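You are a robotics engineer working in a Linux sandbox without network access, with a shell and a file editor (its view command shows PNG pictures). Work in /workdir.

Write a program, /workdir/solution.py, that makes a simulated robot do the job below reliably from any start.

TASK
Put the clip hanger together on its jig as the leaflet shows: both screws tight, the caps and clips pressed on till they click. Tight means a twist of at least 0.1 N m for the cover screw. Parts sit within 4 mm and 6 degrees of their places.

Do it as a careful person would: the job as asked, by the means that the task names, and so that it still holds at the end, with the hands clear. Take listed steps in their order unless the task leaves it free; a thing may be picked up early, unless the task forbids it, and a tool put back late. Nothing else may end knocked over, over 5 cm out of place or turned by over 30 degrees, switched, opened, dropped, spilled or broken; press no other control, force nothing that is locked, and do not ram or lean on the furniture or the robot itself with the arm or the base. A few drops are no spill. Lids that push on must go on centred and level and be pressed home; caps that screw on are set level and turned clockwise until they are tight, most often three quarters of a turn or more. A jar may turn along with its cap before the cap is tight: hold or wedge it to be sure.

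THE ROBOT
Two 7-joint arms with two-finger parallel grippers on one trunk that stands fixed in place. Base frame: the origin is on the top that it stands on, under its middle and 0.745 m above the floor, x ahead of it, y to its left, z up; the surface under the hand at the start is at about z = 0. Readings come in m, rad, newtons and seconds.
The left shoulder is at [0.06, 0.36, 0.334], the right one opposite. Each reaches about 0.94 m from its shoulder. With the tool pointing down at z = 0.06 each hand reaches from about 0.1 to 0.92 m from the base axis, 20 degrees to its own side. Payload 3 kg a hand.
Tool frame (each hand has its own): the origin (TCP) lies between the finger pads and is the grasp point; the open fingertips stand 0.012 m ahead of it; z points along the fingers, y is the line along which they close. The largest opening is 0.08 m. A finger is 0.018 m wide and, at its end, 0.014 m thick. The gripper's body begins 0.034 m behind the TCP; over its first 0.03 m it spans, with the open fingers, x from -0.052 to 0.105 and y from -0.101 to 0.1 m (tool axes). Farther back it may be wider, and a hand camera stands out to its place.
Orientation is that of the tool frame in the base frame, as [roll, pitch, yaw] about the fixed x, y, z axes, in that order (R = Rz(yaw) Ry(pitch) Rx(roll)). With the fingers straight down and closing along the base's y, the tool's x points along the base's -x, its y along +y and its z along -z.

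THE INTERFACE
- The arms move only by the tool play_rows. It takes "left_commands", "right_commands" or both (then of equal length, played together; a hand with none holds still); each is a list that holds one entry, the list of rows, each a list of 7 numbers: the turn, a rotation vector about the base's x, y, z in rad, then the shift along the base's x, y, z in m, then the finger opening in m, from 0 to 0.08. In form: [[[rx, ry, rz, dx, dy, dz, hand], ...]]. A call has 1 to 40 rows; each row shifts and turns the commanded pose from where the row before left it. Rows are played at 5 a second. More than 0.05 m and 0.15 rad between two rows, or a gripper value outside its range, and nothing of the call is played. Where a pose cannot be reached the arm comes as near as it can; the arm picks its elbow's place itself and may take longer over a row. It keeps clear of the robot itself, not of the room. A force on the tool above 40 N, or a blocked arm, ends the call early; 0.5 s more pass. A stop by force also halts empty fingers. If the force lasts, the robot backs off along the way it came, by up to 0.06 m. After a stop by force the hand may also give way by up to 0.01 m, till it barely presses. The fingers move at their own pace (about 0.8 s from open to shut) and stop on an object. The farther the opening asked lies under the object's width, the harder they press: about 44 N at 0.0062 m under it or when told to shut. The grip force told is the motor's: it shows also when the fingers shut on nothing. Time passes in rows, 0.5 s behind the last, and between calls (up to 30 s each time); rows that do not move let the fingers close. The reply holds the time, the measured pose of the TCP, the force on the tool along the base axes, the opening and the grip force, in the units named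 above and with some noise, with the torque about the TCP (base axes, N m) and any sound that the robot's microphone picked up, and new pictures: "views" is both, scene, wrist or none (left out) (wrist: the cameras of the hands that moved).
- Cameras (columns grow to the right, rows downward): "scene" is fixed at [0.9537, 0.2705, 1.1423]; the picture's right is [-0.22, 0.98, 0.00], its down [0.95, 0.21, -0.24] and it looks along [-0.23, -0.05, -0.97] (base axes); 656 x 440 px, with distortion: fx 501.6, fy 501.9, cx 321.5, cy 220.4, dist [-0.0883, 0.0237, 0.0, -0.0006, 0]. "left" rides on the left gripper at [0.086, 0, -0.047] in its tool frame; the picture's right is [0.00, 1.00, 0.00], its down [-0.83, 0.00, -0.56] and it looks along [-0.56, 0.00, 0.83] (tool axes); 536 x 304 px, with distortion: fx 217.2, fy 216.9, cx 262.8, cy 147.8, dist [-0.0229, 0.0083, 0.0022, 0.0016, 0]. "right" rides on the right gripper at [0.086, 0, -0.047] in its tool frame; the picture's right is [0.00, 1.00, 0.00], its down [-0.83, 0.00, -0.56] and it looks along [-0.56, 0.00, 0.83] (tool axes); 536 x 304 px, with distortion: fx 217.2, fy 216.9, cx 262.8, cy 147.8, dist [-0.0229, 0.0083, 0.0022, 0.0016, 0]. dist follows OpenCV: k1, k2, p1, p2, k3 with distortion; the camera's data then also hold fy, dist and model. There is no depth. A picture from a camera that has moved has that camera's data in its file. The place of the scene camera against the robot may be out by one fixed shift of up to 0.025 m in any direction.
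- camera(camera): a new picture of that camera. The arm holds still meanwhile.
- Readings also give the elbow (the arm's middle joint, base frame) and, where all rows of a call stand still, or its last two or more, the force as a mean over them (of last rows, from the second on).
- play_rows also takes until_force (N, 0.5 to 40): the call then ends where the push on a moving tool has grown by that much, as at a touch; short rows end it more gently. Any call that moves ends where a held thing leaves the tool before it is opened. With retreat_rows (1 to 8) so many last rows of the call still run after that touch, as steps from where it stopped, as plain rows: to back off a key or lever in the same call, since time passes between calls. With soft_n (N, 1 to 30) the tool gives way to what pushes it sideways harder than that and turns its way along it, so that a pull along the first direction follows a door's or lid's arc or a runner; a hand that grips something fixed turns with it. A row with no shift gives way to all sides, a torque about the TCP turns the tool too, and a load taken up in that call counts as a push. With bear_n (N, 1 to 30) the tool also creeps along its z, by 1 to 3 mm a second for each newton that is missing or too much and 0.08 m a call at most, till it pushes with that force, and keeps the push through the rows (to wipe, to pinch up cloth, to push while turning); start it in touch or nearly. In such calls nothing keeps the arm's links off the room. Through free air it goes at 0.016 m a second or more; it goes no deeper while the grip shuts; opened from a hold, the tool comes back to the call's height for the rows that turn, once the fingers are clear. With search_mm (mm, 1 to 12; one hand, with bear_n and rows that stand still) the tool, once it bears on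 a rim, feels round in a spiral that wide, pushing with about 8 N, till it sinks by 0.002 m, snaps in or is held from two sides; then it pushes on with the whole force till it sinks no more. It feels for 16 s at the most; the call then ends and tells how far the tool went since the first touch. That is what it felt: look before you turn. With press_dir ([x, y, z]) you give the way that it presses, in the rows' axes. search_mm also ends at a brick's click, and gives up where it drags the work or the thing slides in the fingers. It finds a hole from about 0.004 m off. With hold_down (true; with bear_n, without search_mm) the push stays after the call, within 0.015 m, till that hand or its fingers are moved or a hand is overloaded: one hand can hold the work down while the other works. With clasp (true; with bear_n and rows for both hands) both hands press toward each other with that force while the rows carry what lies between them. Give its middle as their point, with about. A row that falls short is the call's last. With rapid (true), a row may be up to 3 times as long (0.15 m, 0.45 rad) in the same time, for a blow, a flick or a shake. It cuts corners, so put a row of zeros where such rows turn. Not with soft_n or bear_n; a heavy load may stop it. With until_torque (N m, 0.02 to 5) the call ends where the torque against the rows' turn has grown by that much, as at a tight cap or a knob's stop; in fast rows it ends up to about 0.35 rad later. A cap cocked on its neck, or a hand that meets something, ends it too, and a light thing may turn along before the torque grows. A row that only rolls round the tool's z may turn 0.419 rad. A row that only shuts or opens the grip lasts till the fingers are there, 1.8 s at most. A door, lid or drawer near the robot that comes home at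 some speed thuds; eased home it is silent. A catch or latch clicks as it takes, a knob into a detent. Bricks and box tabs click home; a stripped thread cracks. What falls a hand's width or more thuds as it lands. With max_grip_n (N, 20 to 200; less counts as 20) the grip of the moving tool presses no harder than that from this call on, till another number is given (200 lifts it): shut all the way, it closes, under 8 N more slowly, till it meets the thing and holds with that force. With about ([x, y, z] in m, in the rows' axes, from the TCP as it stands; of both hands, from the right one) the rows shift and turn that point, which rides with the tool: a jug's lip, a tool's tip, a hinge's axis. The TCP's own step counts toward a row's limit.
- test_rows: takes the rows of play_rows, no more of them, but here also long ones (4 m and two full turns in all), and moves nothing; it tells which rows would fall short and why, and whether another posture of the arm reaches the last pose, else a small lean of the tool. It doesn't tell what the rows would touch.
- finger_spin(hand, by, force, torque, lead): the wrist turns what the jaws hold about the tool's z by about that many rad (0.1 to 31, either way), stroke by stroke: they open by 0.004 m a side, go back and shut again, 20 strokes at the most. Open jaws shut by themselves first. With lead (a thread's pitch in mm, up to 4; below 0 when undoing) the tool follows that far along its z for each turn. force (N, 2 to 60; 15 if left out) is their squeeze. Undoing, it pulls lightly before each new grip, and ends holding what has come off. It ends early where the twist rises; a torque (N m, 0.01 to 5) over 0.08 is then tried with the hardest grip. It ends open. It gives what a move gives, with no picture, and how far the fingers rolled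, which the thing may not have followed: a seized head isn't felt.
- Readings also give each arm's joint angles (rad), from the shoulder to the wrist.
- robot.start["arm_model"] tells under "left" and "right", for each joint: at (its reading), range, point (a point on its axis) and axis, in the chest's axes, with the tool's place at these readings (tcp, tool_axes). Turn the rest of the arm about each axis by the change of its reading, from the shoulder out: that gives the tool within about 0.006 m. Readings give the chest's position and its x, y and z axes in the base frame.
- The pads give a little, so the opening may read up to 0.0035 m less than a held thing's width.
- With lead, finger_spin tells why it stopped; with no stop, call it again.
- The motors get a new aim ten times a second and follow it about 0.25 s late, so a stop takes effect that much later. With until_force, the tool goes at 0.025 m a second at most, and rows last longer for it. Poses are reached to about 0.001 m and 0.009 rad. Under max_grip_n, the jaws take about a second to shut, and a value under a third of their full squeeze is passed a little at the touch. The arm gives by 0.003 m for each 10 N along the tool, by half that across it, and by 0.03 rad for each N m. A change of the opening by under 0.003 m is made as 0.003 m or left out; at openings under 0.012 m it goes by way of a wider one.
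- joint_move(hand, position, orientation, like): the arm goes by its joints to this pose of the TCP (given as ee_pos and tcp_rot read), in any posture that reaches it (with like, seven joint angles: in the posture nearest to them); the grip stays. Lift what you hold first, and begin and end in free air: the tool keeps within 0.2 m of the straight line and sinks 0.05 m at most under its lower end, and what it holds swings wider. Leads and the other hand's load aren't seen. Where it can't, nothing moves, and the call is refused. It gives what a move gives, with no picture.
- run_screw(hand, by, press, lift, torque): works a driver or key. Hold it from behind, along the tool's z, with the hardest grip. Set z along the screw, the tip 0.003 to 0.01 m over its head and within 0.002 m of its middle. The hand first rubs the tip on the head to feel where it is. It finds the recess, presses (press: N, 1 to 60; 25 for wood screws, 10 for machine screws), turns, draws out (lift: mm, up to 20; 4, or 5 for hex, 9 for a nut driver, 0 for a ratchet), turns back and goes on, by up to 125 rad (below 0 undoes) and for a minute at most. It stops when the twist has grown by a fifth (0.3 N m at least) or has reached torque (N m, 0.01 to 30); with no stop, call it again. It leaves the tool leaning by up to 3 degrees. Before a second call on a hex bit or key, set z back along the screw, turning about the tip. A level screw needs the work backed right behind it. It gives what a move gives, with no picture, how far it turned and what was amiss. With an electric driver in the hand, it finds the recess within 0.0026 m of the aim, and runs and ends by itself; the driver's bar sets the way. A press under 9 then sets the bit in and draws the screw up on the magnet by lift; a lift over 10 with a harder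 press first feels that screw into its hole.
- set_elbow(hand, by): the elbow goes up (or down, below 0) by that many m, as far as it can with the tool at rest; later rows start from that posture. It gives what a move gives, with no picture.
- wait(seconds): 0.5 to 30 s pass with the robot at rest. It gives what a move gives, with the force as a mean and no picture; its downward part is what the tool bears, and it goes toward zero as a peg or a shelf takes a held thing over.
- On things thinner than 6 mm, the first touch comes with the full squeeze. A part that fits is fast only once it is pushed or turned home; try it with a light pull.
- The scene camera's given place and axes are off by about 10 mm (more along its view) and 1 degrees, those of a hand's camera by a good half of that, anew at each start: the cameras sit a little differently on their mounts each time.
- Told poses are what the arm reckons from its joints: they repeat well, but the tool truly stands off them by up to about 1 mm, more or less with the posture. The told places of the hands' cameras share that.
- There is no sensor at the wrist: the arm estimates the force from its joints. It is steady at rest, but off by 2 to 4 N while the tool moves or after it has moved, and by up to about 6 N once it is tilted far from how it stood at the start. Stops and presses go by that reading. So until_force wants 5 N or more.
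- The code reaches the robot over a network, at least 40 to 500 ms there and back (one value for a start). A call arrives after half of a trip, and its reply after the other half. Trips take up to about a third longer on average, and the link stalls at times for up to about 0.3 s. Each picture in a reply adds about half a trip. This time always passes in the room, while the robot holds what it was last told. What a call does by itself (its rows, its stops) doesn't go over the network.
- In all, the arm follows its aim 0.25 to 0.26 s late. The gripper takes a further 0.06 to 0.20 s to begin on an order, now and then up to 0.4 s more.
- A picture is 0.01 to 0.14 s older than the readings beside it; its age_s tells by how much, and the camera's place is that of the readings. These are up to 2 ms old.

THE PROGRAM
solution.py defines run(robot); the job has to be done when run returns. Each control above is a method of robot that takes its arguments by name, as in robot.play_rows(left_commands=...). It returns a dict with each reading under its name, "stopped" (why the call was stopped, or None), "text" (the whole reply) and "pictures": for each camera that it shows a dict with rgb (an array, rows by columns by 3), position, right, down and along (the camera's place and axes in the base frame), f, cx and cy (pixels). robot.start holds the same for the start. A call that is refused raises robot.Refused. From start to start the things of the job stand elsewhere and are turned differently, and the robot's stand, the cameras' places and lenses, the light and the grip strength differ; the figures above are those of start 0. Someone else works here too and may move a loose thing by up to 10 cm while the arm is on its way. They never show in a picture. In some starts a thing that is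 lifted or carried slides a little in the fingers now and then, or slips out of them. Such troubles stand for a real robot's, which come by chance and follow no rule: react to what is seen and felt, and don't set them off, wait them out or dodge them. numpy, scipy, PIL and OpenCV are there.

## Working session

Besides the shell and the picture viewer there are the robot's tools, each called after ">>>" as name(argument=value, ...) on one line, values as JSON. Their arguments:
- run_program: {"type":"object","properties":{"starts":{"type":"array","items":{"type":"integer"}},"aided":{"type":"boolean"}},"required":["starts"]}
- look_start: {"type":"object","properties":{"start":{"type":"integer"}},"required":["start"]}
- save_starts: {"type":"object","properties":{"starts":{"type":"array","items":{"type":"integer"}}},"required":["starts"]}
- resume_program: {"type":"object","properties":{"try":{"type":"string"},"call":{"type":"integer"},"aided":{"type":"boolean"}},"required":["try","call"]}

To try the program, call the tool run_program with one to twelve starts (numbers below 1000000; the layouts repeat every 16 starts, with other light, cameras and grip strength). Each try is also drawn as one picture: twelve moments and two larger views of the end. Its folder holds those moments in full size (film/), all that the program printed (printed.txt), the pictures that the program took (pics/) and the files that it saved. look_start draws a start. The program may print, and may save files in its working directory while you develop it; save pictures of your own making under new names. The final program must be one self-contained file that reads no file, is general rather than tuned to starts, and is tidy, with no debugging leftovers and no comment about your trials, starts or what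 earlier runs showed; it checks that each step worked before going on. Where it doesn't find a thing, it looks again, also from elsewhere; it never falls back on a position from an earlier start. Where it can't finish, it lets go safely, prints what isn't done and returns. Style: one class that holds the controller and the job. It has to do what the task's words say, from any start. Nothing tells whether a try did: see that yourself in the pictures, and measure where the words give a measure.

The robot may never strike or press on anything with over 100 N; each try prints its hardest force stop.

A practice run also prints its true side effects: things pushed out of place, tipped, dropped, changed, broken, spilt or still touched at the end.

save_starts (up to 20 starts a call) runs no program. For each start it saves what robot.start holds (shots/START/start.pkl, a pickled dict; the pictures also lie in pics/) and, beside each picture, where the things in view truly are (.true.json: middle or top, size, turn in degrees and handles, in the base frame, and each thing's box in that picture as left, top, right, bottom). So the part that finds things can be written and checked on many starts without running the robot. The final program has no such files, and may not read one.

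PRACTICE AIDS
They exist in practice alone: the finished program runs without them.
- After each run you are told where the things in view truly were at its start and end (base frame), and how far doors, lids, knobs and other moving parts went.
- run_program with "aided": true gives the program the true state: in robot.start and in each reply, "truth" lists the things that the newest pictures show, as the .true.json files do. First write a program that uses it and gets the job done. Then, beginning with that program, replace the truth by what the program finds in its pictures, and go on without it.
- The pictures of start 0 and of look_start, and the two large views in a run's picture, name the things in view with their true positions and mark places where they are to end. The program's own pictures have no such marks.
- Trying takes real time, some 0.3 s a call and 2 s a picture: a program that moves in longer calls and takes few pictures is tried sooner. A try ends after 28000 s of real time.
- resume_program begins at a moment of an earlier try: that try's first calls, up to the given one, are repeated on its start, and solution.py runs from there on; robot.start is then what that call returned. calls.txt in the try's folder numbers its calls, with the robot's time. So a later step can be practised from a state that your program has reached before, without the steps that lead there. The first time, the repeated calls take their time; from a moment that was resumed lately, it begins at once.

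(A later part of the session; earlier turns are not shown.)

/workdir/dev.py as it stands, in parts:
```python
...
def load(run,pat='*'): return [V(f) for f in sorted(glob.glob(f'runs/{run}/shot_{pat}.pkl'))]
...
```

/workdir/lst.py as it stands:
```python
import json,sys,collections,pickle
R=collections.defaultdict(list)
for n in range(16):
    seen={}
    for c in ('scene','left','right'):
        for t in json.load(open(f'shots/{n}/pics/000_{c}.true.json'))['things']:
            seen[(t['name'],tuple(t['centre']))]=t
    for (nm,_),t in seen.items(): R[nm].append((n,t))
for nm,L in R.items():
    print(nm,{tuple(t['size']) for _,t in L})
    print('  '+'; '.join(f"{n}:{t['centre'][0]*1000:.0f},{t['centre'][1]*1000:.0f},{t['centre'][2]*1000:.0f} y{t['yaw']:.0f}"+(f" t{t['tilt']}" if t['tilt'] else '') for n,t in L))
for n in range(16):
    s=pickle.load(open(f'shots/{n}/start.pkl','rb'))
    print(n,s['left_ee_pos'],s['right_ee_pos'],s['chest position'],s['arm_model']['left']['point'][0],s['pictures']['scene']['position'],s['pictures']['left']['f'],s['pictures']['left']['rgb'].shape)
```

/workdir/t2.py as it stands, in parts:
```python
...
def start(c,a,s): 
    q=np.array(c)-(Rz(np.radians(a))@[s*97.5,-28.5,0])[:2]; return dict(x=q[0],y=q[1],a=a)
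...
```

View /workdir/start0/pics/000_scene.png

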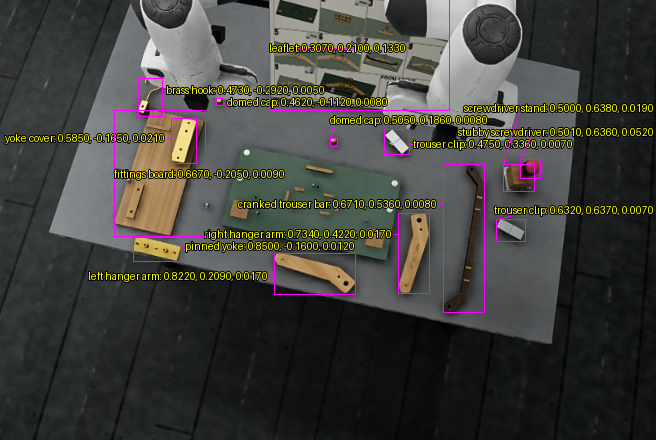

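```bash
cd /workdir && python3 lst.py | head -120; ls runs; ls runs/007*; python3 dv.py 7 4 0.8 '*'
```

```text
pinned yoke {(0.11, 0.034, 0.023)}
  0:850,-160,12 y89; 1:848,-220,12 y90; 2:740,-165,20 y180; 3:712,-198,20 y167; 4:788,-81,12 y18; 5:703,-140,20 y-178; 6:670,-174,20 y177; 7:707,-360,12 y-149; 8:797,-156,20 y-101; 9:461,-384,20 y164; 10:658,-159,20 y176; 11:760,-114,19 y10 t17; 12:740,-165,20 y180; 13:834,-100,12 y-81; 14:488,-75,12 y-53; 15:532,-346,12 y161
brass hook {(0.054, 0.121, 0.014)}
  0:473,-292,5 y87 t3; 1:602,-273,11 y-152 t9; 2:784,-252,17 y97 t4; 3:576,-331,9 y143 t7; 4:603,-342,5 y-151 t3; 5:744,-346,5 y142 t3; 6:415,-261,10 y121 t9; 7:438,-97,5 y-159 t3; 8:482,-6,5 y-177 t3; 9:294,-452,10 y-35 t3; 10:524,-315,5 y103 t3; 11:734,-345,5 y129 t3; 12:603,-331,5 y-121 t3; 13:679,-353,5 y138 t3; 14:543,-318,11 y77 t6; 15:775,-348,5 y-114 t3
left hanger arm {(0.175, 0.093, 0.033)}
  0:822,209,17 y59; 1:672,-77,17 y157; 2:736,-52,17 y-18; 3:676,-74,17 y157; 4:824,91,17 y-94; 5:797,39,17 y70; 6:730,-77,17 y177; 7:676,-73,17 y158; 8:802,41,17 y62; 9:437,-232,17 y153; 10:808,26,17 y69; 11:848,26,17 y-117; 12:682,-75,17 y161; 13:628,-83,17 y139; 14:681,-75,17 y158; 15:809,-21,17 y53
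right hanger arm {(0.175, 0.093, 0.033)}
  0:734,422,17 y21; 1:710,419,17 y24; 2:711,421,17 y-7; 3:830,252,17 y-73; 4:723,436,17 y14; 5:735,406,17 y14; 6:697,425,17 y18; 7:720,417,17 y27; 8:701,416,17 y27; 9:475,269,17 y11; 10:683,427,17 y178; 11:744,401,17 y15; 12:618,432,17 y179; 13:818,314,17 y92; 14:749,389,17 y7; 15:804,324,17 y-41
yoke cover {(0.11, 0.034, 0.005)}
  0:585,-165,21 y180; 1:576,-158,21 y-177; 2:585,-165,21 y180; 3:561,-164,21 y167; 4:585,-165,21 y-180; 5:548,-145,21 y-178; 6:516,-165,21 y177; 7:574,-145,21 y177; 8:585,-165,21 y-180; 9:312,-340,21 y164; 10:503,-149,21 y176; 11:612,-150,21 y-179; 12:585,-165,21 y-180; 13:585,-165,21 y-180; 14:517,-210,21 y-174; 15:585,-165,21 y180
cranked trouser bar {(0.354, 0.045, 0.015)}
  0:671,536,8 y180; 1:655,533,8 y179; 2:602,532,8 y177; 3:800,561,8 y95; 4:650,520,8 y180; 5:650,520,8 y180; 6:559,531,8 y-179; 7:655,530,8 y-179; 8:650,520,8 y180; 9:413,386,8 y179; 10:645,518,8 y-179; 11:650,544,8 y179; 12:635,535,8 y179; 13:531,521,8 y176; 14:624,517,8 y178; 15:650,519,8 y180
cover screw {(0.011, 0.011, 0.015)}
  0:725,-75,4 y-48 t74; 0:707,-266,12 y18 t74; 1:803,-189,12 y-21 t74; 1:774,-292,4 y-16 t74; 3:827,-8,4 y-30 t74; 3:771,-353,4 y156 t74; 4:582,-60,4 y-54 t74; 4:684,-159,12 y-58 t74; 5:835,-176,4 y-62 t74; 5:744,-258,4 y-106 t74; 6:672,-365,4 y-49 t74; 6:747,-219,8 y15 t29; 7:839,-152,4 y103 t74; 7:843,3,4 y-34 t74; 8:734,-303,4 y90 t74; 8:555,-77,4 y15 t74; 9:567,-337,4 y-158 t74; 10:797,-215,4 y6 t74; 10:523,-213,12 y-106 t74; 11:466,-245,4 y80 t74; 11:449,-86,4 y36 t74; 12:817,-92,4 y2 t74; 12:641,-203,12 y-4 t74; 13:858,-227,4 y48 t74; 13:823,146,4 y113 t74; 14:843,-164,4 y-53 t74; 14:803,89,4 y-24 t74; 15:522,-90,4 y-59 t74; 15:535,-50,4 y121 t74
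domed cap {(0.016, 0.016, 0.016)}
  0:462,-112,8 y-164; 0:505,186,8 y-133; 1:493,114,8 y-21; 1:707,608,8 y-143; 2:516,-6,8 y-47; 2:702,601,8 y-30; 3:828,-87,8 y-28; 3:524,508,8 y-52; 4:687,-65,8 y-89; 4:596,418,8 y148; 5:414,-38,8 y-111; 5:467,296,8 y-38; 6:519,94,8 y-150; 6:555,403,8 y79; 7:526,14,8 y72; 7:826,202,8 y-17; 8:627,-328,8 y13; 8:437,387,8 y-28; 9:540,103,8 y58; 9:279,542,8 y73; 10:496,203,8 y111; 10:562,415,8 y52; 11:465,-46,8 y2; 11:468,265,8 y-175; 12:471,225,8 y-8; 12:489,367,8 y-178; 13:467,70,8 y-127; 13:450,162,8 y-21; 14:485,134,8 y-78; 14:746,576,8 y-50; 15:495,-17,8 y-160; 15:831,444,8 y-32
trouser clip {(0.024, 0.064, 0.014)}
  0:632,637,7 y163; 0:475,336,7 y-39; 1:783,666,7 y-168; 1:484,391,7 y-167; 2:761,612,7 y175; 2:697,680,7 y177; 3:565,453,7 y-178; 3:590,600,7 y4; 4:359,377,7 y-28; 4:719,703,7 y59; 5:748,630,7 y-72; 5:590,629,7 y-63; 6:698,673,7 y-139; 6:706,592,7 y80; 7:731,628,7 y31; 7:567,424,7 y-46; 8:683,600,7 y132; 8:559,690,7 y47; 9:470,557,7 y165; 9:167,211,7 y-133; 10:777,592,7 y-82; 10:495,299,7 y-174; 11:816,269,7 y14; 11:794,600,7 y83; 12:807,670,7 y56; 12:820,304,7 y126; 13:763,575,7 y49; 13:672,672,7 y24; 14:508,407,7 y-151; 14:625,649,7 y55; 15:764,623,7 y45; 15:511,335,7 y-178
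fittings board {(0.14, 0.295, 0.018)}
  0:667,-205,9 y90; 1:661,-194,9 y93; 2:667,-205,9 y90; 3:633,-221,9 y77; 4:667,-205,9 y90; 5:632,-183,9 y92; 6:596,-210,9 y87; 7:654,-189,9 y87; 8:668,-205,9 y90; 9:380,-402,9 y74; 10:583,-194,9 y86; 11:695,-189,9 y91; 12:667,-205,9 y90; 13:667,-205,9 y90; 14:604,-240,9 y96; 15:667,-205,9 y90
stubby screwdriver {(0.095, 0.036, 0.033)}
  0:501,636,52 y-77 t82; 1:549,625,52 y-105 t82; 2:563,639,52 y-93 t82; 3:417,589,52 y-104 t82; 4:667,601,52 y-65 t82; 5:451,591,52 y-85 t82; 6:498,632,52 y-96 t82; 7:618,616,52 y-129 t82; 8:478,603,52 y-91 t82; 10:524,632,52 y-62 t82; 11:639,639,52 y-97 t82; 12:627,619,52 y-116 t82; 13:566,637,52 y-89 t82; 14:435,601,52 y-104 t82; 15:582,660,52 y-122 t82
leaflet {(0.42, 0.193, 0.265)}
  0:307,210,133 y95; 1:291,108,133 y89; 2:326,165,133 y94; 3:368,149,133 y106; 4:308,56,133 y88; 5:310,223,133 y90; 6:389,185,133 y90; 7:307,201,133 y92; 8:298,218,133 y87; 10:304,168,133 y90; 11:302,179,133 y95; 12:319,205,133 y87; 13:305,227,133 y93; 14:311,253,133 y84; 15:313,72,133 y87
screwdriver stand {(0.06, 0.06, 0.038)}
  0:500,638,19 y106; 1:549,627,19 y78; 2:563,641,19 y91; 3:418,591,19 y79; 5:452,593,19 y98; 6:498,634,19 y88; 8:479,605,19 y92; 10:523,634,19 y121; 12:629,621,19 y68; 13:566,640,19 y95; 14:436,603,19 y80; 15:583,662,19 y62
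0 [0.5815, 0.3801, 0.3514] [0.5745, -0.0423, 0.2796] [-0.0001, 0.0, 0.3339] [0.06, 0.36, 0.0] [0.9537 0.2705 1.1423] 217.2 (304, 536, 3)
1 [0.5651, 0.3774, 0.343] [0.5569, -0.0563, 0.3279] [-0.0001, 0.0001, 0.334] [0.06, 0.36, 0.0] [1.4343 0.8196 1.1244] 217.2 (304, 536, 3)
2 [0.2796, 0.718, 0.3015] [0.558, -0.0463, 0.3433] [-0.0001, 0.0002, 0.3338] [0.06, 0.36, 0.0] [0.9478 0.3029 1.1774] 217.2 (304, 536, 3)
3 [0.5037, 0.3088, 0.3245] [0.5523, -0.0913, 0.2767] [-0.0001, -0.0, 0.3341] [0.06, 0.36, 0.0] [1.0766 0.4021 1.1125] 217.2 (304, 536, 3)
4 [0.4259, 0.3631, 0.3403] [0.6087, -0.0412, 0.2624] [-0.0, 0.0002, 0.3341] [0.06, 0.36, 0.0] [0.9966 0.2445 1.135 ] 217.2 (304, 536, 3)
5 [0.4701, 0.3353, 0.3433] [0.558, -0.0869, 0.3173] [0.0, 0.0, 0.334] [0.06, 0.36, 0.0] [1.1734 0.2631 1.4561] 217.2 (304, 536, 3)
6 [0.4283, 0.3605, 0.3428] [0.5565, -0.1273, 0.2623] [-0.0001, 0.0002, 0.334] [0.06, 0.36, 0.0] [0.98   0.0098 1.123 ] 217.2 (304, 536, 3)
7 [0.5125, 0.2789, 0.3242] [0.6636, -0.1195, 0.3411] [0.0001, -0.0001, 0.334] [0.06, 0.36, 0.0] [ 1.316  -0.4667  0.6932] 217.2 (304, 536, 3)
8 [0.4336, 0.3545, 0.3427] [0.5217, -0.0739, 0.3443] [-0.0001, -0.0001, 0.3341] [0.06, 0.36, 0.0] [ 0.8716 -0.1128  1.1222] 217.2 (304, 536, 3)
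9 [0.6161, 0.2325, 0.2562] [0.6302, -0.2848, 0.2606] [-0.0001, -0.0, 0.3341] [0.06, 0.36, 0.0] [1.1073 0.7332 0.4884] 217.2 (304, 536, 3)
10 [0.5472, 0.4042, 0.2686] [0.5365, -0.0515, 0.2874] [0.0002, -0.0001, 0.3342] [0.06, 0.36, 0.0] [ 1.099  -0.7241  0.454 ] 217.2 (304, 536, 3)
11 [0.5943, 0.2977, 0.3247] [0.528, -0.1436, 0.2864] [-0.0, -0.0002, 0.334] [0.06, 0.36, 0.0] [ 1.1386 -0.4032  0.894 ] 217.2 (304, 536, 3)
12 [0.5436, 0.3753, 0.3091] [0.5738, -0.0844, 0.3249] [-0.0001, -0.0, 0.3339] [0.06, 0.36, 0.0] [0.9106 0.1344 1.1795] 217.2 (304, 536, 3)
13 [0.594, 0.3657, 0.281] [0.5797, -0.1708, 0.3374] [0.0, 0.0, 0.3339] [0.06, 0.36, 0.0] [ 1.2567 -0.6572  0.4725] 217.2 (304, 536, 3)
14 [0.5222, 0.4223, 0.2476] [0.5586, -0.0451, 0.2782] [0.0001, 0.0001, 0.334] [0.06, 0.36, 0.0] [1.0662 0.1974 1.1026] 217.2 (304, 536, 3)
15 [0.5135, 0.4326, 0.3049] [0.5555, -0.0723, 0.2899] [0.0001, -0.0001, 0.3343] [0.06, 0.36, 0.0] [0.9237 0.3658 1.1082] 217.2 (304, 536, 3)
002_start0
003_start0
004_start0
005_start0
006_start0
007_start9
cal.pkl
calls.txt
film
film.png
pics
printed.txt
solution.py
start.pkl
view_001_start.pkl
view_002_start.pkl
view_003_start.pkl
view_004_find.pkl
view_005_call.pkl
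view_006_call.pkl
view_007_call.pkl
view_008_call.pkl
view_009_call.pkl
view_010_survey.pkl
view_011_survey.pkl
view_012_survey.pkl
view_013_survey.pkl
view_014_survey.pkl
view_015_survey.pkl
view_016_calr.pkl
view_017_calr.pkl
view_018_calr.pkl
view_019_calr.pkl
view_020_calr.pkl
view_021_survey.pkl
view_022_survey.pkl
view_023_survey.pkl
view_024_survey.pkl
view_025_scene.pkl
```

View /workdir/v/a.png

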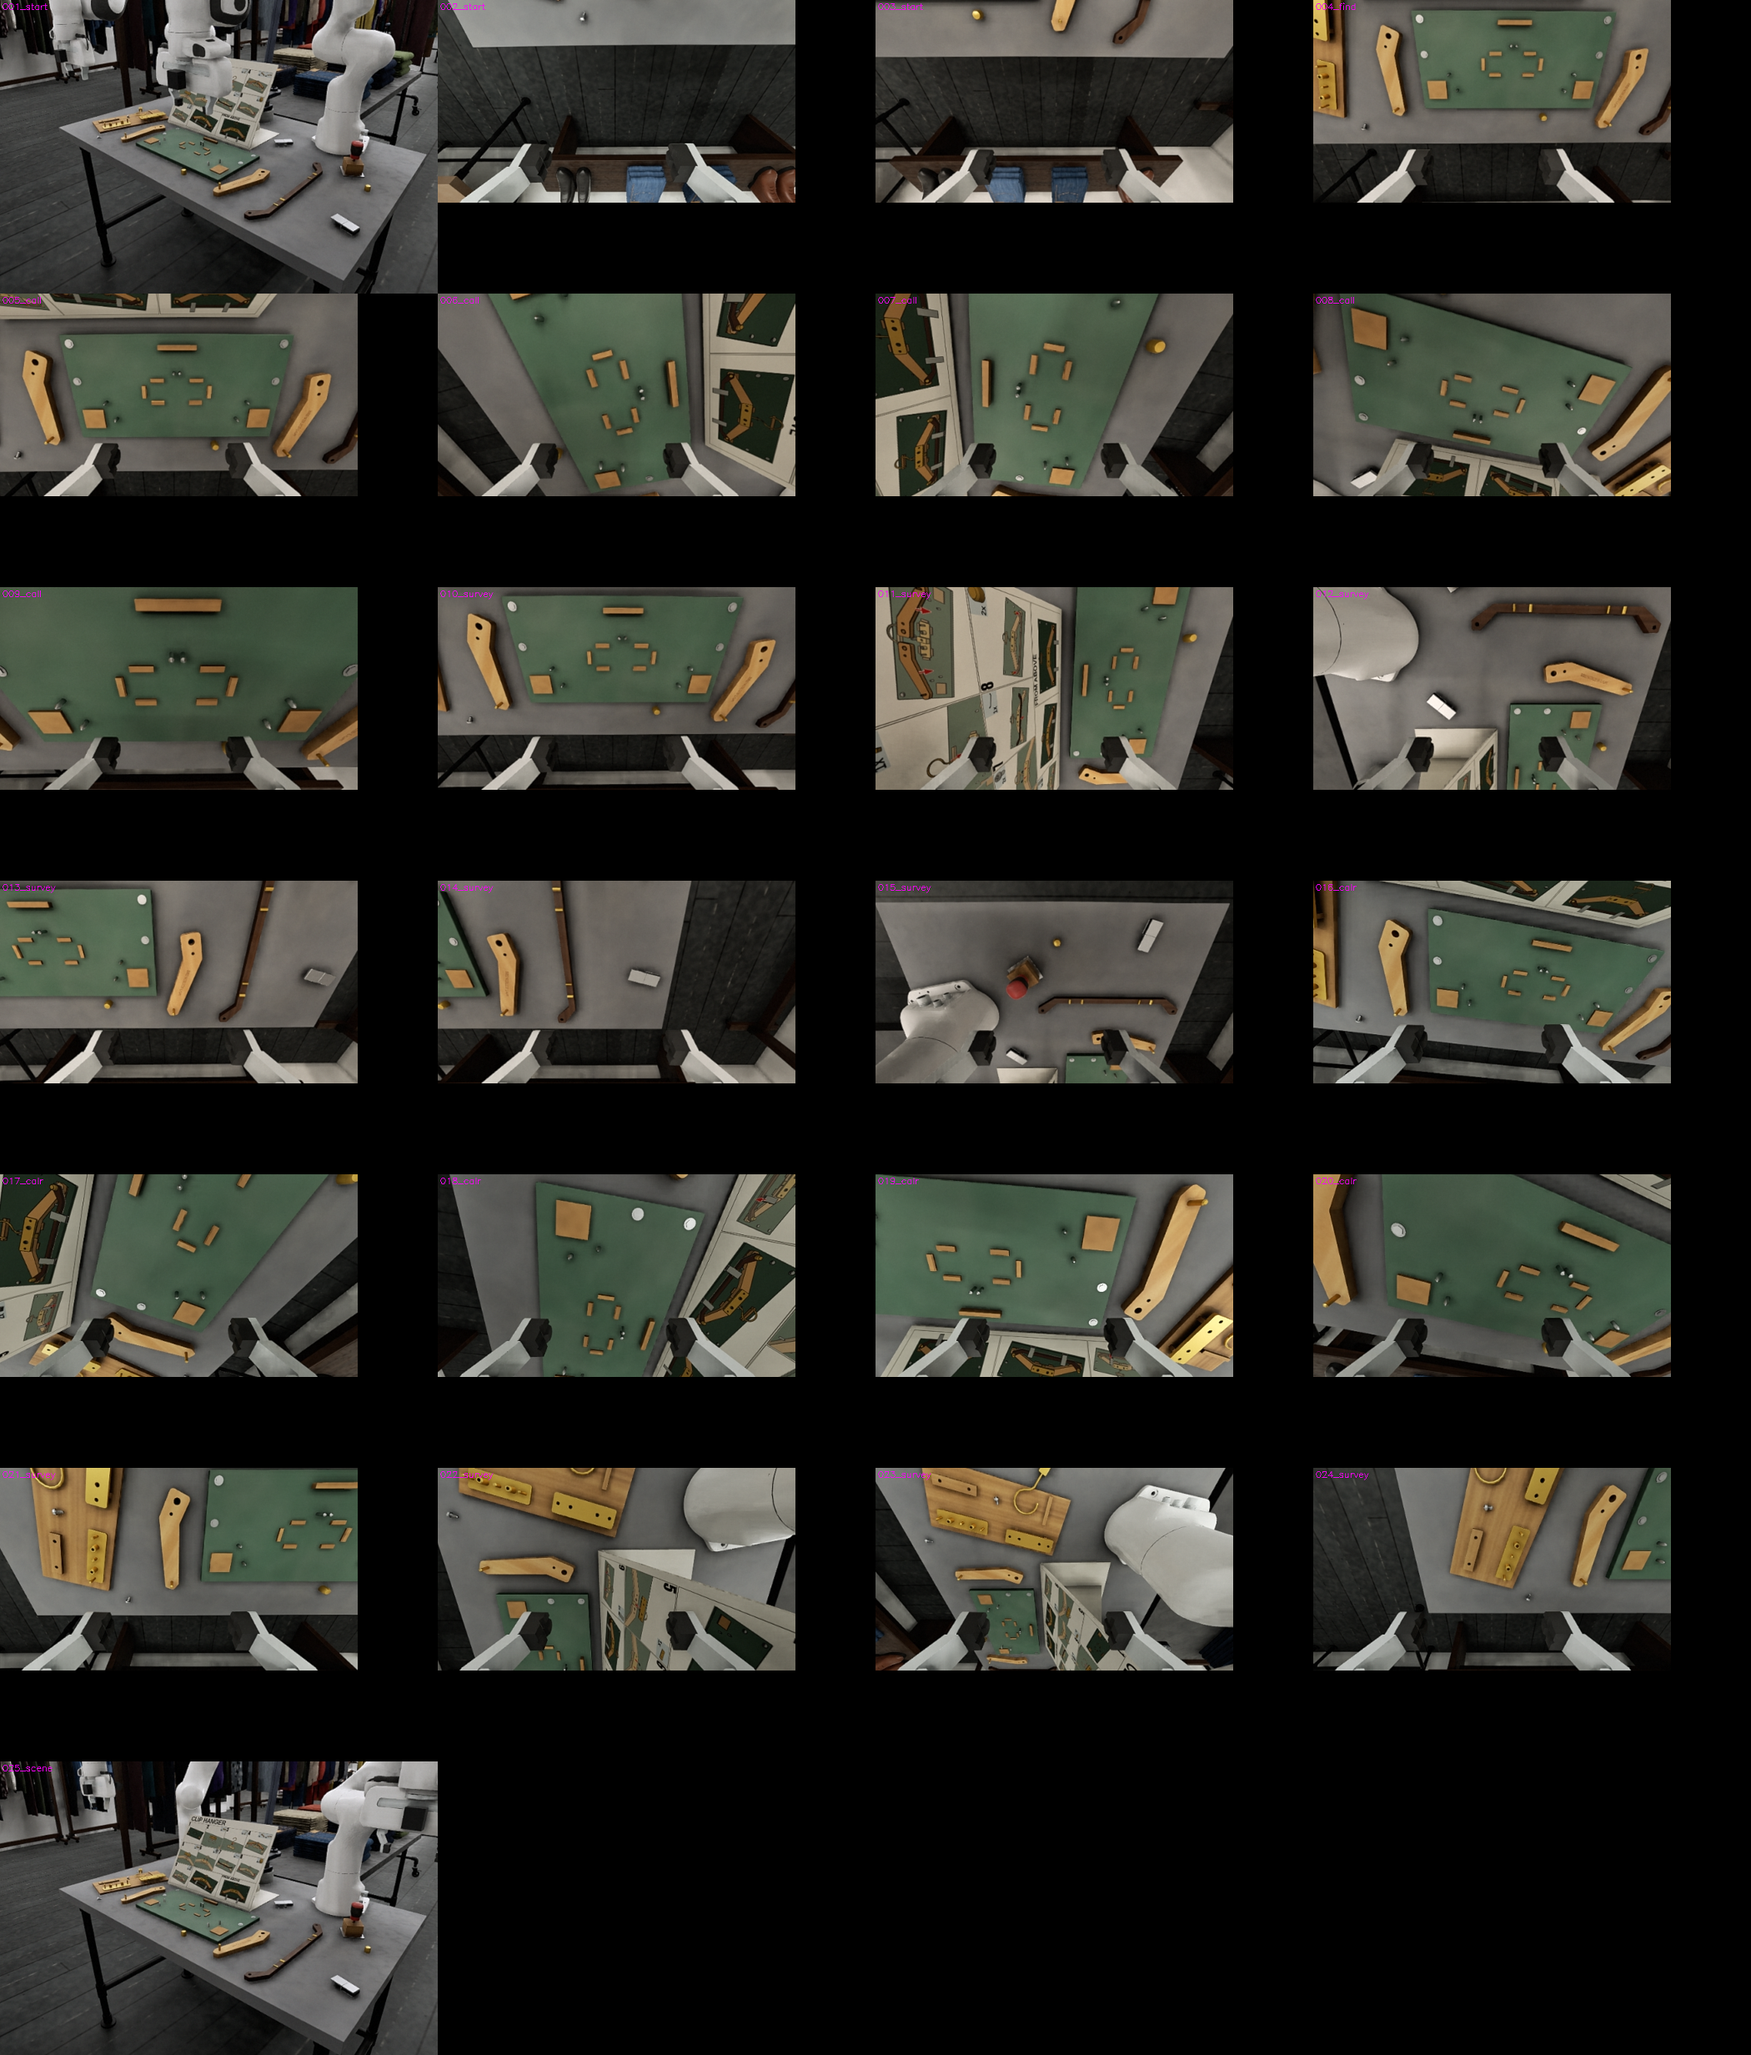

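```bash
cd /workdir && cat runs/007*/printed.txt; cat runs/007*/calls.txt | tail -5; python3 - <<'E'
import cv2,numpy as np
ims=[cv2.imread(f'shots/{i}/pics/000_scene.png') for i in range(16)]
import glob
print(glob.glob('shots/0/pics/*'))
ims=[cv2.resize(i,None,fx=0.75,fy=0.75,interpolation=cv2.INTER_AREA) for i in ims]
cv2.imwrite('v/b.png',np.vstack([np.hstack(ims[r*4:r*4+4]) for r in range(4)]))
E
```

```text
scene 0.45 (394.0 -26.0 0.0 yaw 92.0 tilt 0.0) 0.32 (499.5 -33.2 0.0 yaw -90.0 tilt 0.0)
right 0.24 (1021.0 -5.0 0.0 yaw -132.0 tilt 0.0) 0.18 (945.7 135.2 0.0 yaw 48.0 tilt 0.0)
left 0.24 (985.0 -56.0 0.0 yaw 132.0 tilt 0.0) 0.19 (921.5 -179.5 0.0 yaw 132.0 tilt 0.0)
0.7983288764953613 0.6903020143508911 (422.5 13.0 0.0 yaw 90.0 tilt 0.0)
weak 0.5995066165924072
weak 0.5390511751174927
weak 0.5012412071228027
weak 0.5587735176086426
left [  0.19  -3.42 -10.96   0.15   0.85  -0.26] (415.1 19.4 1.5 yaw 90.2 tilt 0.3) 0.17 768
hard survey (264.1 265.3 217.6 yaw -90.0 tilt 18.0)
hard survey (263.1 505.3 217.6 yaw -90.0 tilt 18.0)
survey out of reach [0.412, -1.56, -0.949, 3.032, -1.138, 1.688, -1.265]
weak 0.4181109666824341
weak 0.4793749153614044
weak 0.581209123134613
right [ 3.34  5.08 -3.79  0.62  0.04 -0.16] (413.6 20.1 1.0 yaw 90.5 tilt 0.2) 0.16 643
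hard survey (266.1 -247.7 217.5 yaw 90.0 tilt 18.0)
hard survey (267.0 -447.7 217.5 yaw 90.0 tilt 18.0)
survey out of reach [-0.799, -1.433, 0.606, 3.032, 0.597, 1.524, -2.306]
86 145.9 s play_rows
87 146.9 s play_rows
88 148.2 s play_rows
89 149.2 s play_rows
90 150.0 s play_rows
['shots/0/pics/000_scene.png', 'shots/0/pics/000_left.json', 'shots/0/pics/000_left.png', 'shots/0/pics/000_scene.json', 'shots/0/pics/000_scene.true.json', 'shots/0/pics/000_right.true.json', 'shots/0/pics/000_right.png', 'shots/0/pics/000_left.true.json', 'shots/0/pics/000_right.json']
```

```bash
cd /workdir && python3 - <<'E'
import json,pickle
d=json.load(open('shots/0/pics/000_scene.true.json'))
print(type(d)); 
for t in (d if isinstance(d,list) else d[list(d)[0]]): print(t)
s=pickle.load(open('shots/0/start.pkl','rb'))
print(s.keys()); print(s['arm_model']['left'])
E
python3 - <<'E'
import cv2,numpy as np
ims=[cv2.imread(f'/workdir/shots/{i}/pics/000_scene.png') for i in (1,2,3,6,8,11)]
cv2.imwrite('/workdir/v/b.png',np.vstack([np.hstack(ims[r*3:r*3+3]) for r in range(2)]))
E
```

```text
<class 'dict'>Traceback (most recent call last):
  File "<stdin>", line 4, in <module>
TypeError: 'float' object is not iterable
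```

View /workdir/v/b.png

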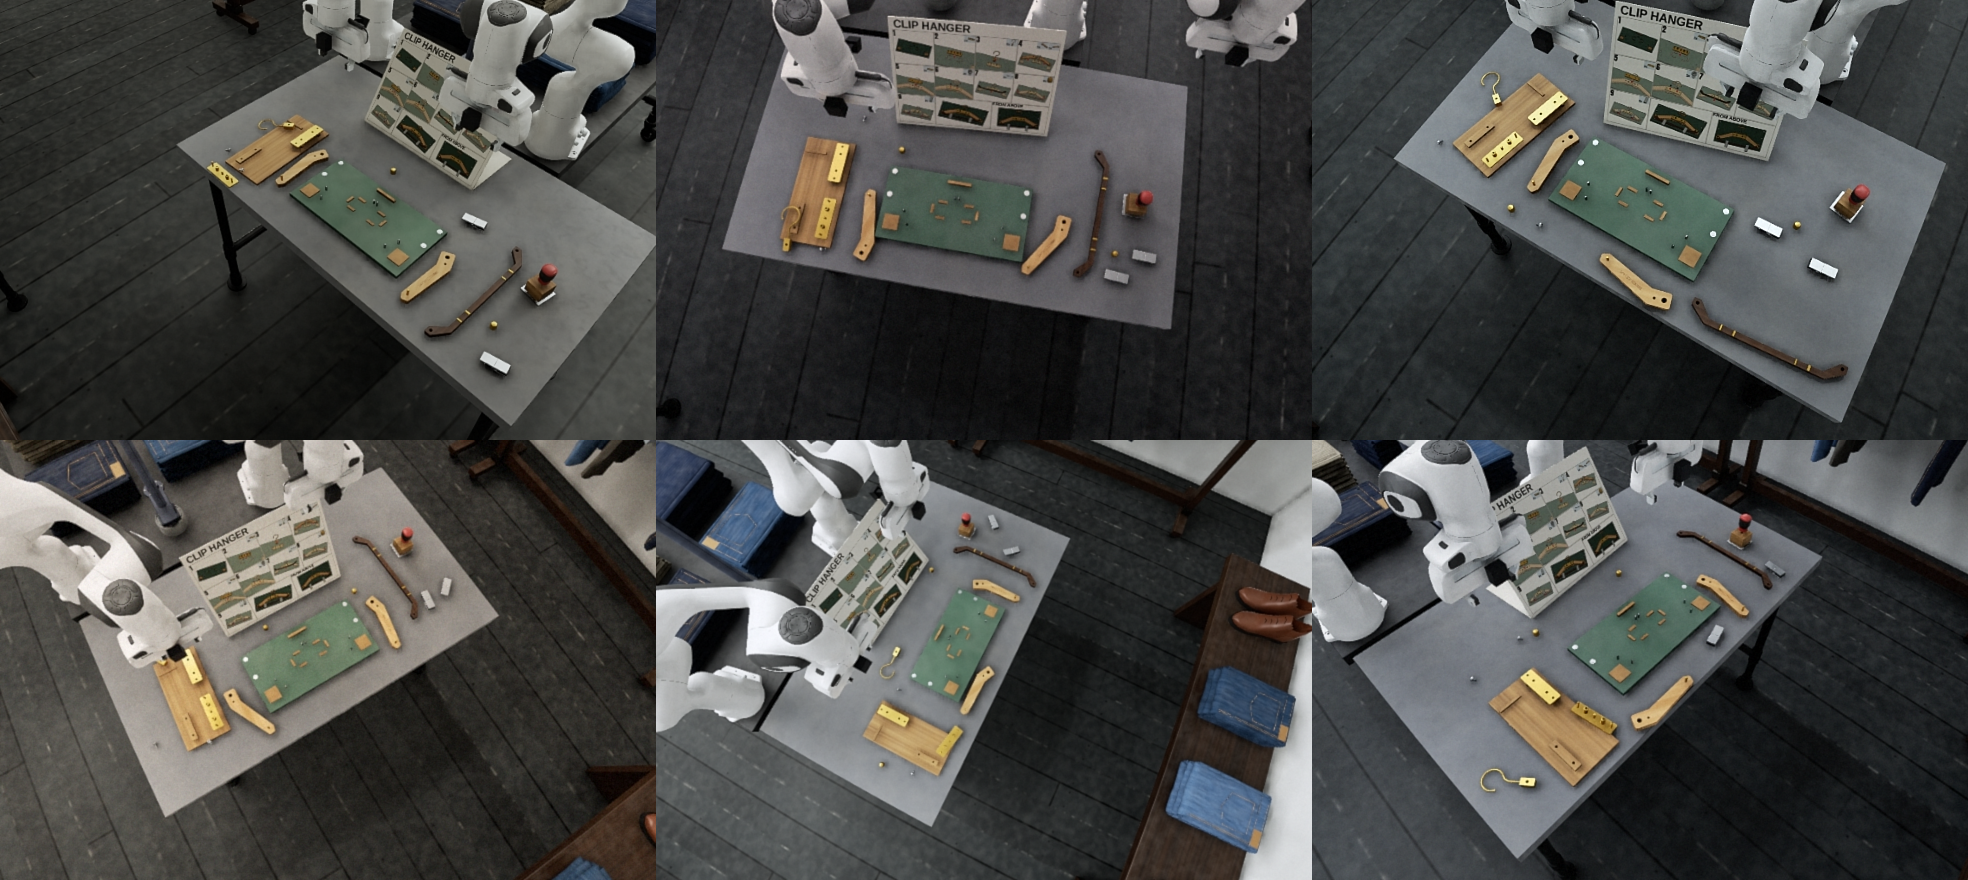

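```bash
cd /workdir && python3 - <<'E'
import json,pickle
d=json.load(open('shots/11/pics/000_scene.true.json'))
for k,v in d.items():
    if isinstance(v,list):
        for t in v[:5]: print(k,t)
    else: print(k,v)
s=pickle.load(open('shots/0/start.pkl','rb'))
print(list(s.keys())); print(s['arm_model']['left'])
E
sed -n 1,200p /workdir/lst.py | head -30; tail -30 runs/006*/printed.txt
```

```text
time_s 0.0
things {'name': 'pinned yoke', 'centre': [0.76, -0.114, 0.019], 'size': [0.11, 0.034, 0.023], 'yaw': 10.0, 'tilt': 17, 'foot_top_z': [0.0, 0.037], 'box': [259, 262, 306, 295]}
things {'name': 'brass hook', 'centre': [0.734, -0.345, 0.005], 'size': [0.054, 0.121, 0.014], 'yaw': 129.0, 'tilt': 3, 'foot_top_z': [-0.005, 0.016], 'box': [168, 328, 225, 353]}
things {'name': 'left hanger arm', 'centre': [0.848, 0.026, 0.017], 'size': [0.175, 0.093, 0.033], 'yaw': -117.0, 'tilt': 0, 'foot_top_z': [0.0, 0.033], 'box': [319, 236, 381, 292]}
things {'name': 'right hanger arm', 'centre': [0.744, 0.401, 0.017], 'size': [0.175, 0.093, 0.033], 'yaw': 15.0, 'tilt': 0, 'foot_top_z': [0.0, 0.033], 'box': [384, 135, 437, 178]}
things {'name': 'yoke cover', 'centre': [0.612, -0.15, 0.021], 'size': [0.11, 0.034, 0.005], 'yaw': -179.0, 'tilt': 0, 'foot_top_z': [0.018, 0.023], 'box': [209, 229, 249, 265]}
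['stopped', 'text', 'time_s', 'left_ee_pos', 'left_tcp_rot', 'left_contact_force', 'left_torque', 'left_gripper_width', 'left_grasp_force', 'left_joint angles', 'left_elbow', 'right_ee_pos', 'right_tcp_rot', 'right_contact_force', 'right_torque', 'right_gripper_width', 'right_grasp_force', 'right_joint angles', 'right_elbow', 'chest position', 'chest axes', 'pictures', 'arm_model']
{'at': [-0.02164, -0.08954, -0.0171, 2.12319, -0.00052, 1.1102, -0.03578], 'range': [[-2.86234, 2.86234], [-1.72788, 1.72788], [-2.86234, 2.86234], [0.10472, 3.03687], [-2.86234, 2.86234], [-0.57596, 3.12414], [-3.64774, 2.07694]], 'point': [[0.06, 0.36, 0.0], [0.06, 0.36, 0.0], [0.0318, 0.3594, 0.3148], [0.1139, 0.3626, 0.3221], [0.494, 0.3771, 0.2245], [0.494, 0.3771, 0.2245], [0.5817, 0.3804, 0.1172]], 'axis': [[0.0, 0.0, -1.0], [-0.0217, 0.9998, 0.0], [0.0893, 0.0019, -0.996], [-0.0387, 0.9993, -0.0015], [-0.8941, -0.0339, 0.4466], [-0.0384, 0.9993, -0.001], [0.0024, 0.0011, 1.0]], 'slides': [False, False, False, False, False, False, False], 'tcp': [0.5815, 0.3803, 0.0172], 'tool_axes': [[-1.0, -0.0027, 0.0024], [-0.0027, 1.0, -0.0011], [-0.0024, -0.0011, -1.0]]}
import json,sys,collections,pickle
R=collections.defaultdict(list)
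for n in range(16):
    seen={}
    for c in ('scene','left','right'):
        for t in json.load(open(f'shots/{n}/pics/000_{c}.true.json'))['things']:
            seen[(t['name'],tuple(t['centre']))]=t
    for (nm,_),t in seen.items(): R[nm].append((n,t))
for nm,L in R.items():
    print(nm,{tuple(t['size']) for _,t in L})
    print('  '+'; '.join(f"{n}:{t['centre'][0]*1000:.0f},{t['centre'][1]*1000:.0f},{t['centre'][2]*1000:.0f} y{t['yaw']:.0f}"+(f" t{t['tilt']}" if t['tilt'] else '') for n,t in L))
for n in range(16):
    s=pickle.load(open(f'shots/{n}/start.pkl','rb'))
    print(n,s['left_ee_pos'],s['right_ee_pos'],s['chest position'],s['arm_model']['left']['point'][0],s['pictures']['scene']['position'],s['pictures']['left']['f'],s['pictures']['left']['rgb'].shape)
[0.161, 0.079, 0.112, 2.347, -0.01, 0.721, -0.766] [0.1642, 0.3339, 0.6431]
[0.229, 0.08, 0.051, 2.344, -0.01, 0.717, -0.763] [0.164, 0.3322, 0.6419]
[0.274, 0.08, 0.003, 2.346, -0.003, 0.717, -0.764] [0.163, 0.3311, 0.642]
{'stopped': None, 'time_s': 69.7, 'left_ee_pos': [0.5503, 0.2207, 0.1999], 'left_tcp_rot': [-3.141, -0.002, 2.096], 'left_contact_force': [-1.4, -0.1, 1.2], 'left_torque': [0.39, -0.19, -0.14], 'left_gripper_width': 0.0301, 'left_grasp_force': 0.0, 'left_joint angles': [0.274, 0.08, 0.003, 2.346, -0.003, 0.717, -0.766], 'left_elbow': [0.163, 0.3311, 0.642], 'left hand out of reach, approached as far as the arm can': 'row 1', 'pictures': {}}
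{'stopped': None, 'time_s': 70.6, 'left_ee_pos': [0.5503, 0.2207, 0.1999], 'left_tcp_rot': [-3.141, -0.002, 2.096], 'left_contact_force': [-1.2, 0.0, 1.3], 'left_torque': [0.37, -0.15, -0.13], 'left_gripper_width': 0.0301, 'left_grasp_force': 0.1, 'left_joint angles': [0.274, 0.08, 0.003, 2.346, -0.003, 0.717, -0.766], 'left_elbow': [0.163, 0.3311, 0.642], 'left hand out of reach, approached as far as the arm can': 'row 1', 'pictures': {}}
{'stopped': None, 'time_s': 72.4, 'left_ee_pos': [0.5503, 0.2207, 0.1999], 'left_tcp_rot': [-3.141, -0.002, 2.096], 'left_contact_force': [-1.1, -0.1, 0.4], 'left_torque': [0.24, -0.05, -0.24], 'left_gripper_width': 0.0301, 'left_grasp_force': 0.1, 'left_joint angles': [0.274, 0.08, 0.003, 2.346, -0.003, 0.717, -0.764], 'left_elbow': [0.163, 0.3311, 0.642], 'pictures': {}}
dict_keys(['left']) 0.01 73.5
dict_keys(['left']) 0.013 74.9
dict_keys(['scene', 'left']) 0.08 76.6
```

```bash
cd /workdir && ls runs/003*/ | head -40; ls runs/004*/ runs/005* | tr '\n' ' '; python3 - <<'E'
import cv2,numpy as np,glob,pickle
fs=sorted(glob.glob('/workdir/runs/004*/pics/*.png'))+sorted(glob.glob('/workdir/runs/005*/pics/*.png'))
print(len(fs))
ims=[]
for k,f in enumerate(fs):
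    i=cv2.imread(f)
    if i.shape[0]!=304: continue
    i=cv2.resize(i,None,fx=0.33,fy=0.33,interpolation=cv2.INTER_AREA); cv2.putText(i,f.split('/')[3][2]+':'+f.split('/')[-1][:3],(2,10),0,0.4,(255,0,255),1); ims.append(i)
n=10; ims+= [0*ims[0]]*(-len(ims)%n)
cv2.imwrite('/workdir/v/b.png',np.vstack([np.hstack(ims[r*n:r*n+n]) for r in range(len(ims)//n)]))
E
```

```text
calls.txt
film
film.png
pics
printed.txt
shot_001_leaf.pkl
shot_001_leaf.png
shot_002_leaf.pkl
shot_002_leaf.png
shot_003_leaf.pkl
shot_003_leaf.png
shot_004_leaf.pkl
shot_004_leaf.png
shot_005_leaf.pkl
shot_005_leaf.png
shot_006_leaf.pkl
shot_006_leaf.png
shot_007_leaf.pkl
shot_007_leaf.png
shot_008_leaf.pkl
shot_008_leaf.png
shot_009_leaf.pkl
shot_009_leaf.png
shot_010_leaf.pkl
shot_010_leaf.png
solution.py
runs/004_start0/: cal.pkl calls.txt film film.png pics printed.txt shot_001_leaf.pkl shot_001_leaf.png shot_002_leaf.pkl shot_002_leaf.png shot_003_leaf.pkl shot_003_leaf.png shot_004_leaf.pkl shot_004_leaf.png shot_005_leaf.pkl shot_005_leaf.png shot_006_leaf.pkl shot_006_leaf.png shot_007_jig.pkl shot_007_jig.png shot_008_jigc.pkl shot_008_jigc.png shot_009_jig.pkl shot_009_jig.png shot_010_jigc.pkl shot_010_jigc.png shot_011_jig.pkl shot_011_jig.png shot_012_jigc.pkl shot_012_jigc.png shot_013_jig.pkl shot_013_jig.png shot_014_jigc.pkl shot_014_jigc.png shot_015_jigl.pkl shot_015_jigl.png shot_016_jigl.pkl shot_016_jigl.png shot_017_jigr.pkl shot_017_jigr.png shot_018_jigr.pkl shot_018_jigr.png shot_019_rarm.pkl shot_019_rarm.png shot_020_rarm.pkl shot_020_rarm.png shot_021_rarm.pkl shot_021_rarm.png shot_022_larm.pkl shot_022_larm.png shot_023_larm.pkl shot_023_larm.png shot_024_larm.pkl shot_024_larm.png shot_025_bar.pkl shot_025_bar.png shot_026_bar.pkl shot_026_bar.png shot_027_bar.pkl shot_027_bar.png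 shot_028_barc.pkl shot_028_barc.png shot_029_barc.pkl shot_029_barc.png shot_030_barc.pkl shot_030_barc.png shot_031_barc.pkl shot_031_barc.png shot_032_clip.pkl shot_032_clip.png shot_033_clip.pkl shot_033_clip.png shot_034_clip.pkl shot_034_clip.png shot_035_driver.pkl shot_035_driver.png shot_036_driver.pkl shot_036_driver.png shot_037_yoke.pkl shot_037_yoke.png shot_038_yoke.pkl shot_038_yoke.png shot_039_yoke.pkl shot_039_yoke.png shot_040_cover.pkl shot_040_cover.png shot_041_cover.pkl shot_041_cover.png shot_042_cover.pkl shot_042_cover.png shot_043_screw.pkl shot_043_screw.png shot_044_screw.pkl shot_044_screw.png shot_045_screw.pkl shot_045_screw.png shot_046_screw2.pkl shot_046_screw2.png shot_047_screw2.pkl shot_047_screw2.png shot_048_screw2.pkl shot_048_screw2.png shot_049_hook.pkl shot_049_hook.png shot_050_hook.pkl shot_050_hook.png shot_051_hook.pkl shot_051_hook.png shot_052_board.pkl shot_052_board.png shot_053_board.pkl shot_053_board.png solution.py  runs/005_start0: calls.txt film film.png pics printed.txt solution.py 59
```

View /workdir/v/b.png

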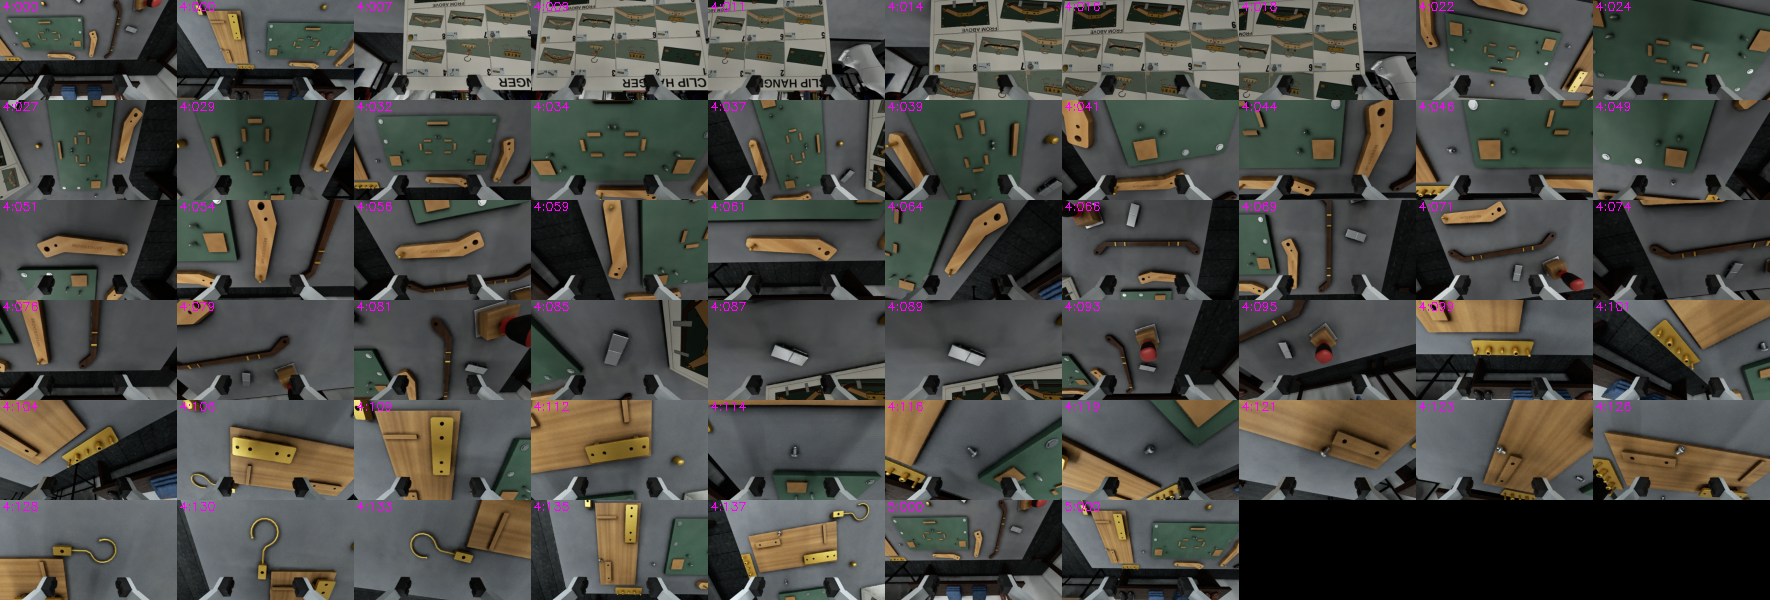

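```bash
cd /workdir && python3 - <<'E'
import cv2,numpy as np,glob
d='/workdir/runs/004_start0/'
def c(n,x,y,w=130,h=100,s=3.4):
    i=cv2.imread(glob.glob(d+f'shot_{n:03d}_*.png')[0]); i=i[max(0,y-h//2):max(0,y-h//2)+h,x-w//2:x-w//2+w]; return cv2.resize(i,(442,340),interpolation=cv2.INTER_CUBIC)
ims=[c(32,262,148),c(33,262,160),c(37,268,148,220,170),c(39,268,148,220,170),c(43,262,152,65,50),c(44,262,152,65,50),c(46,262,160,65,50),c(47,262,155,65,50),c(40,268,148,300,230),c(49,262,160,260,200),c(53,262,150,390,300),c(8,268,130,260,200)]
cv2.imwrite('v/b.png',np.vstack([np.hstack(ims[r*4:r*4+4]) for r in range(3)]))
E
```

```text
(no output)
```

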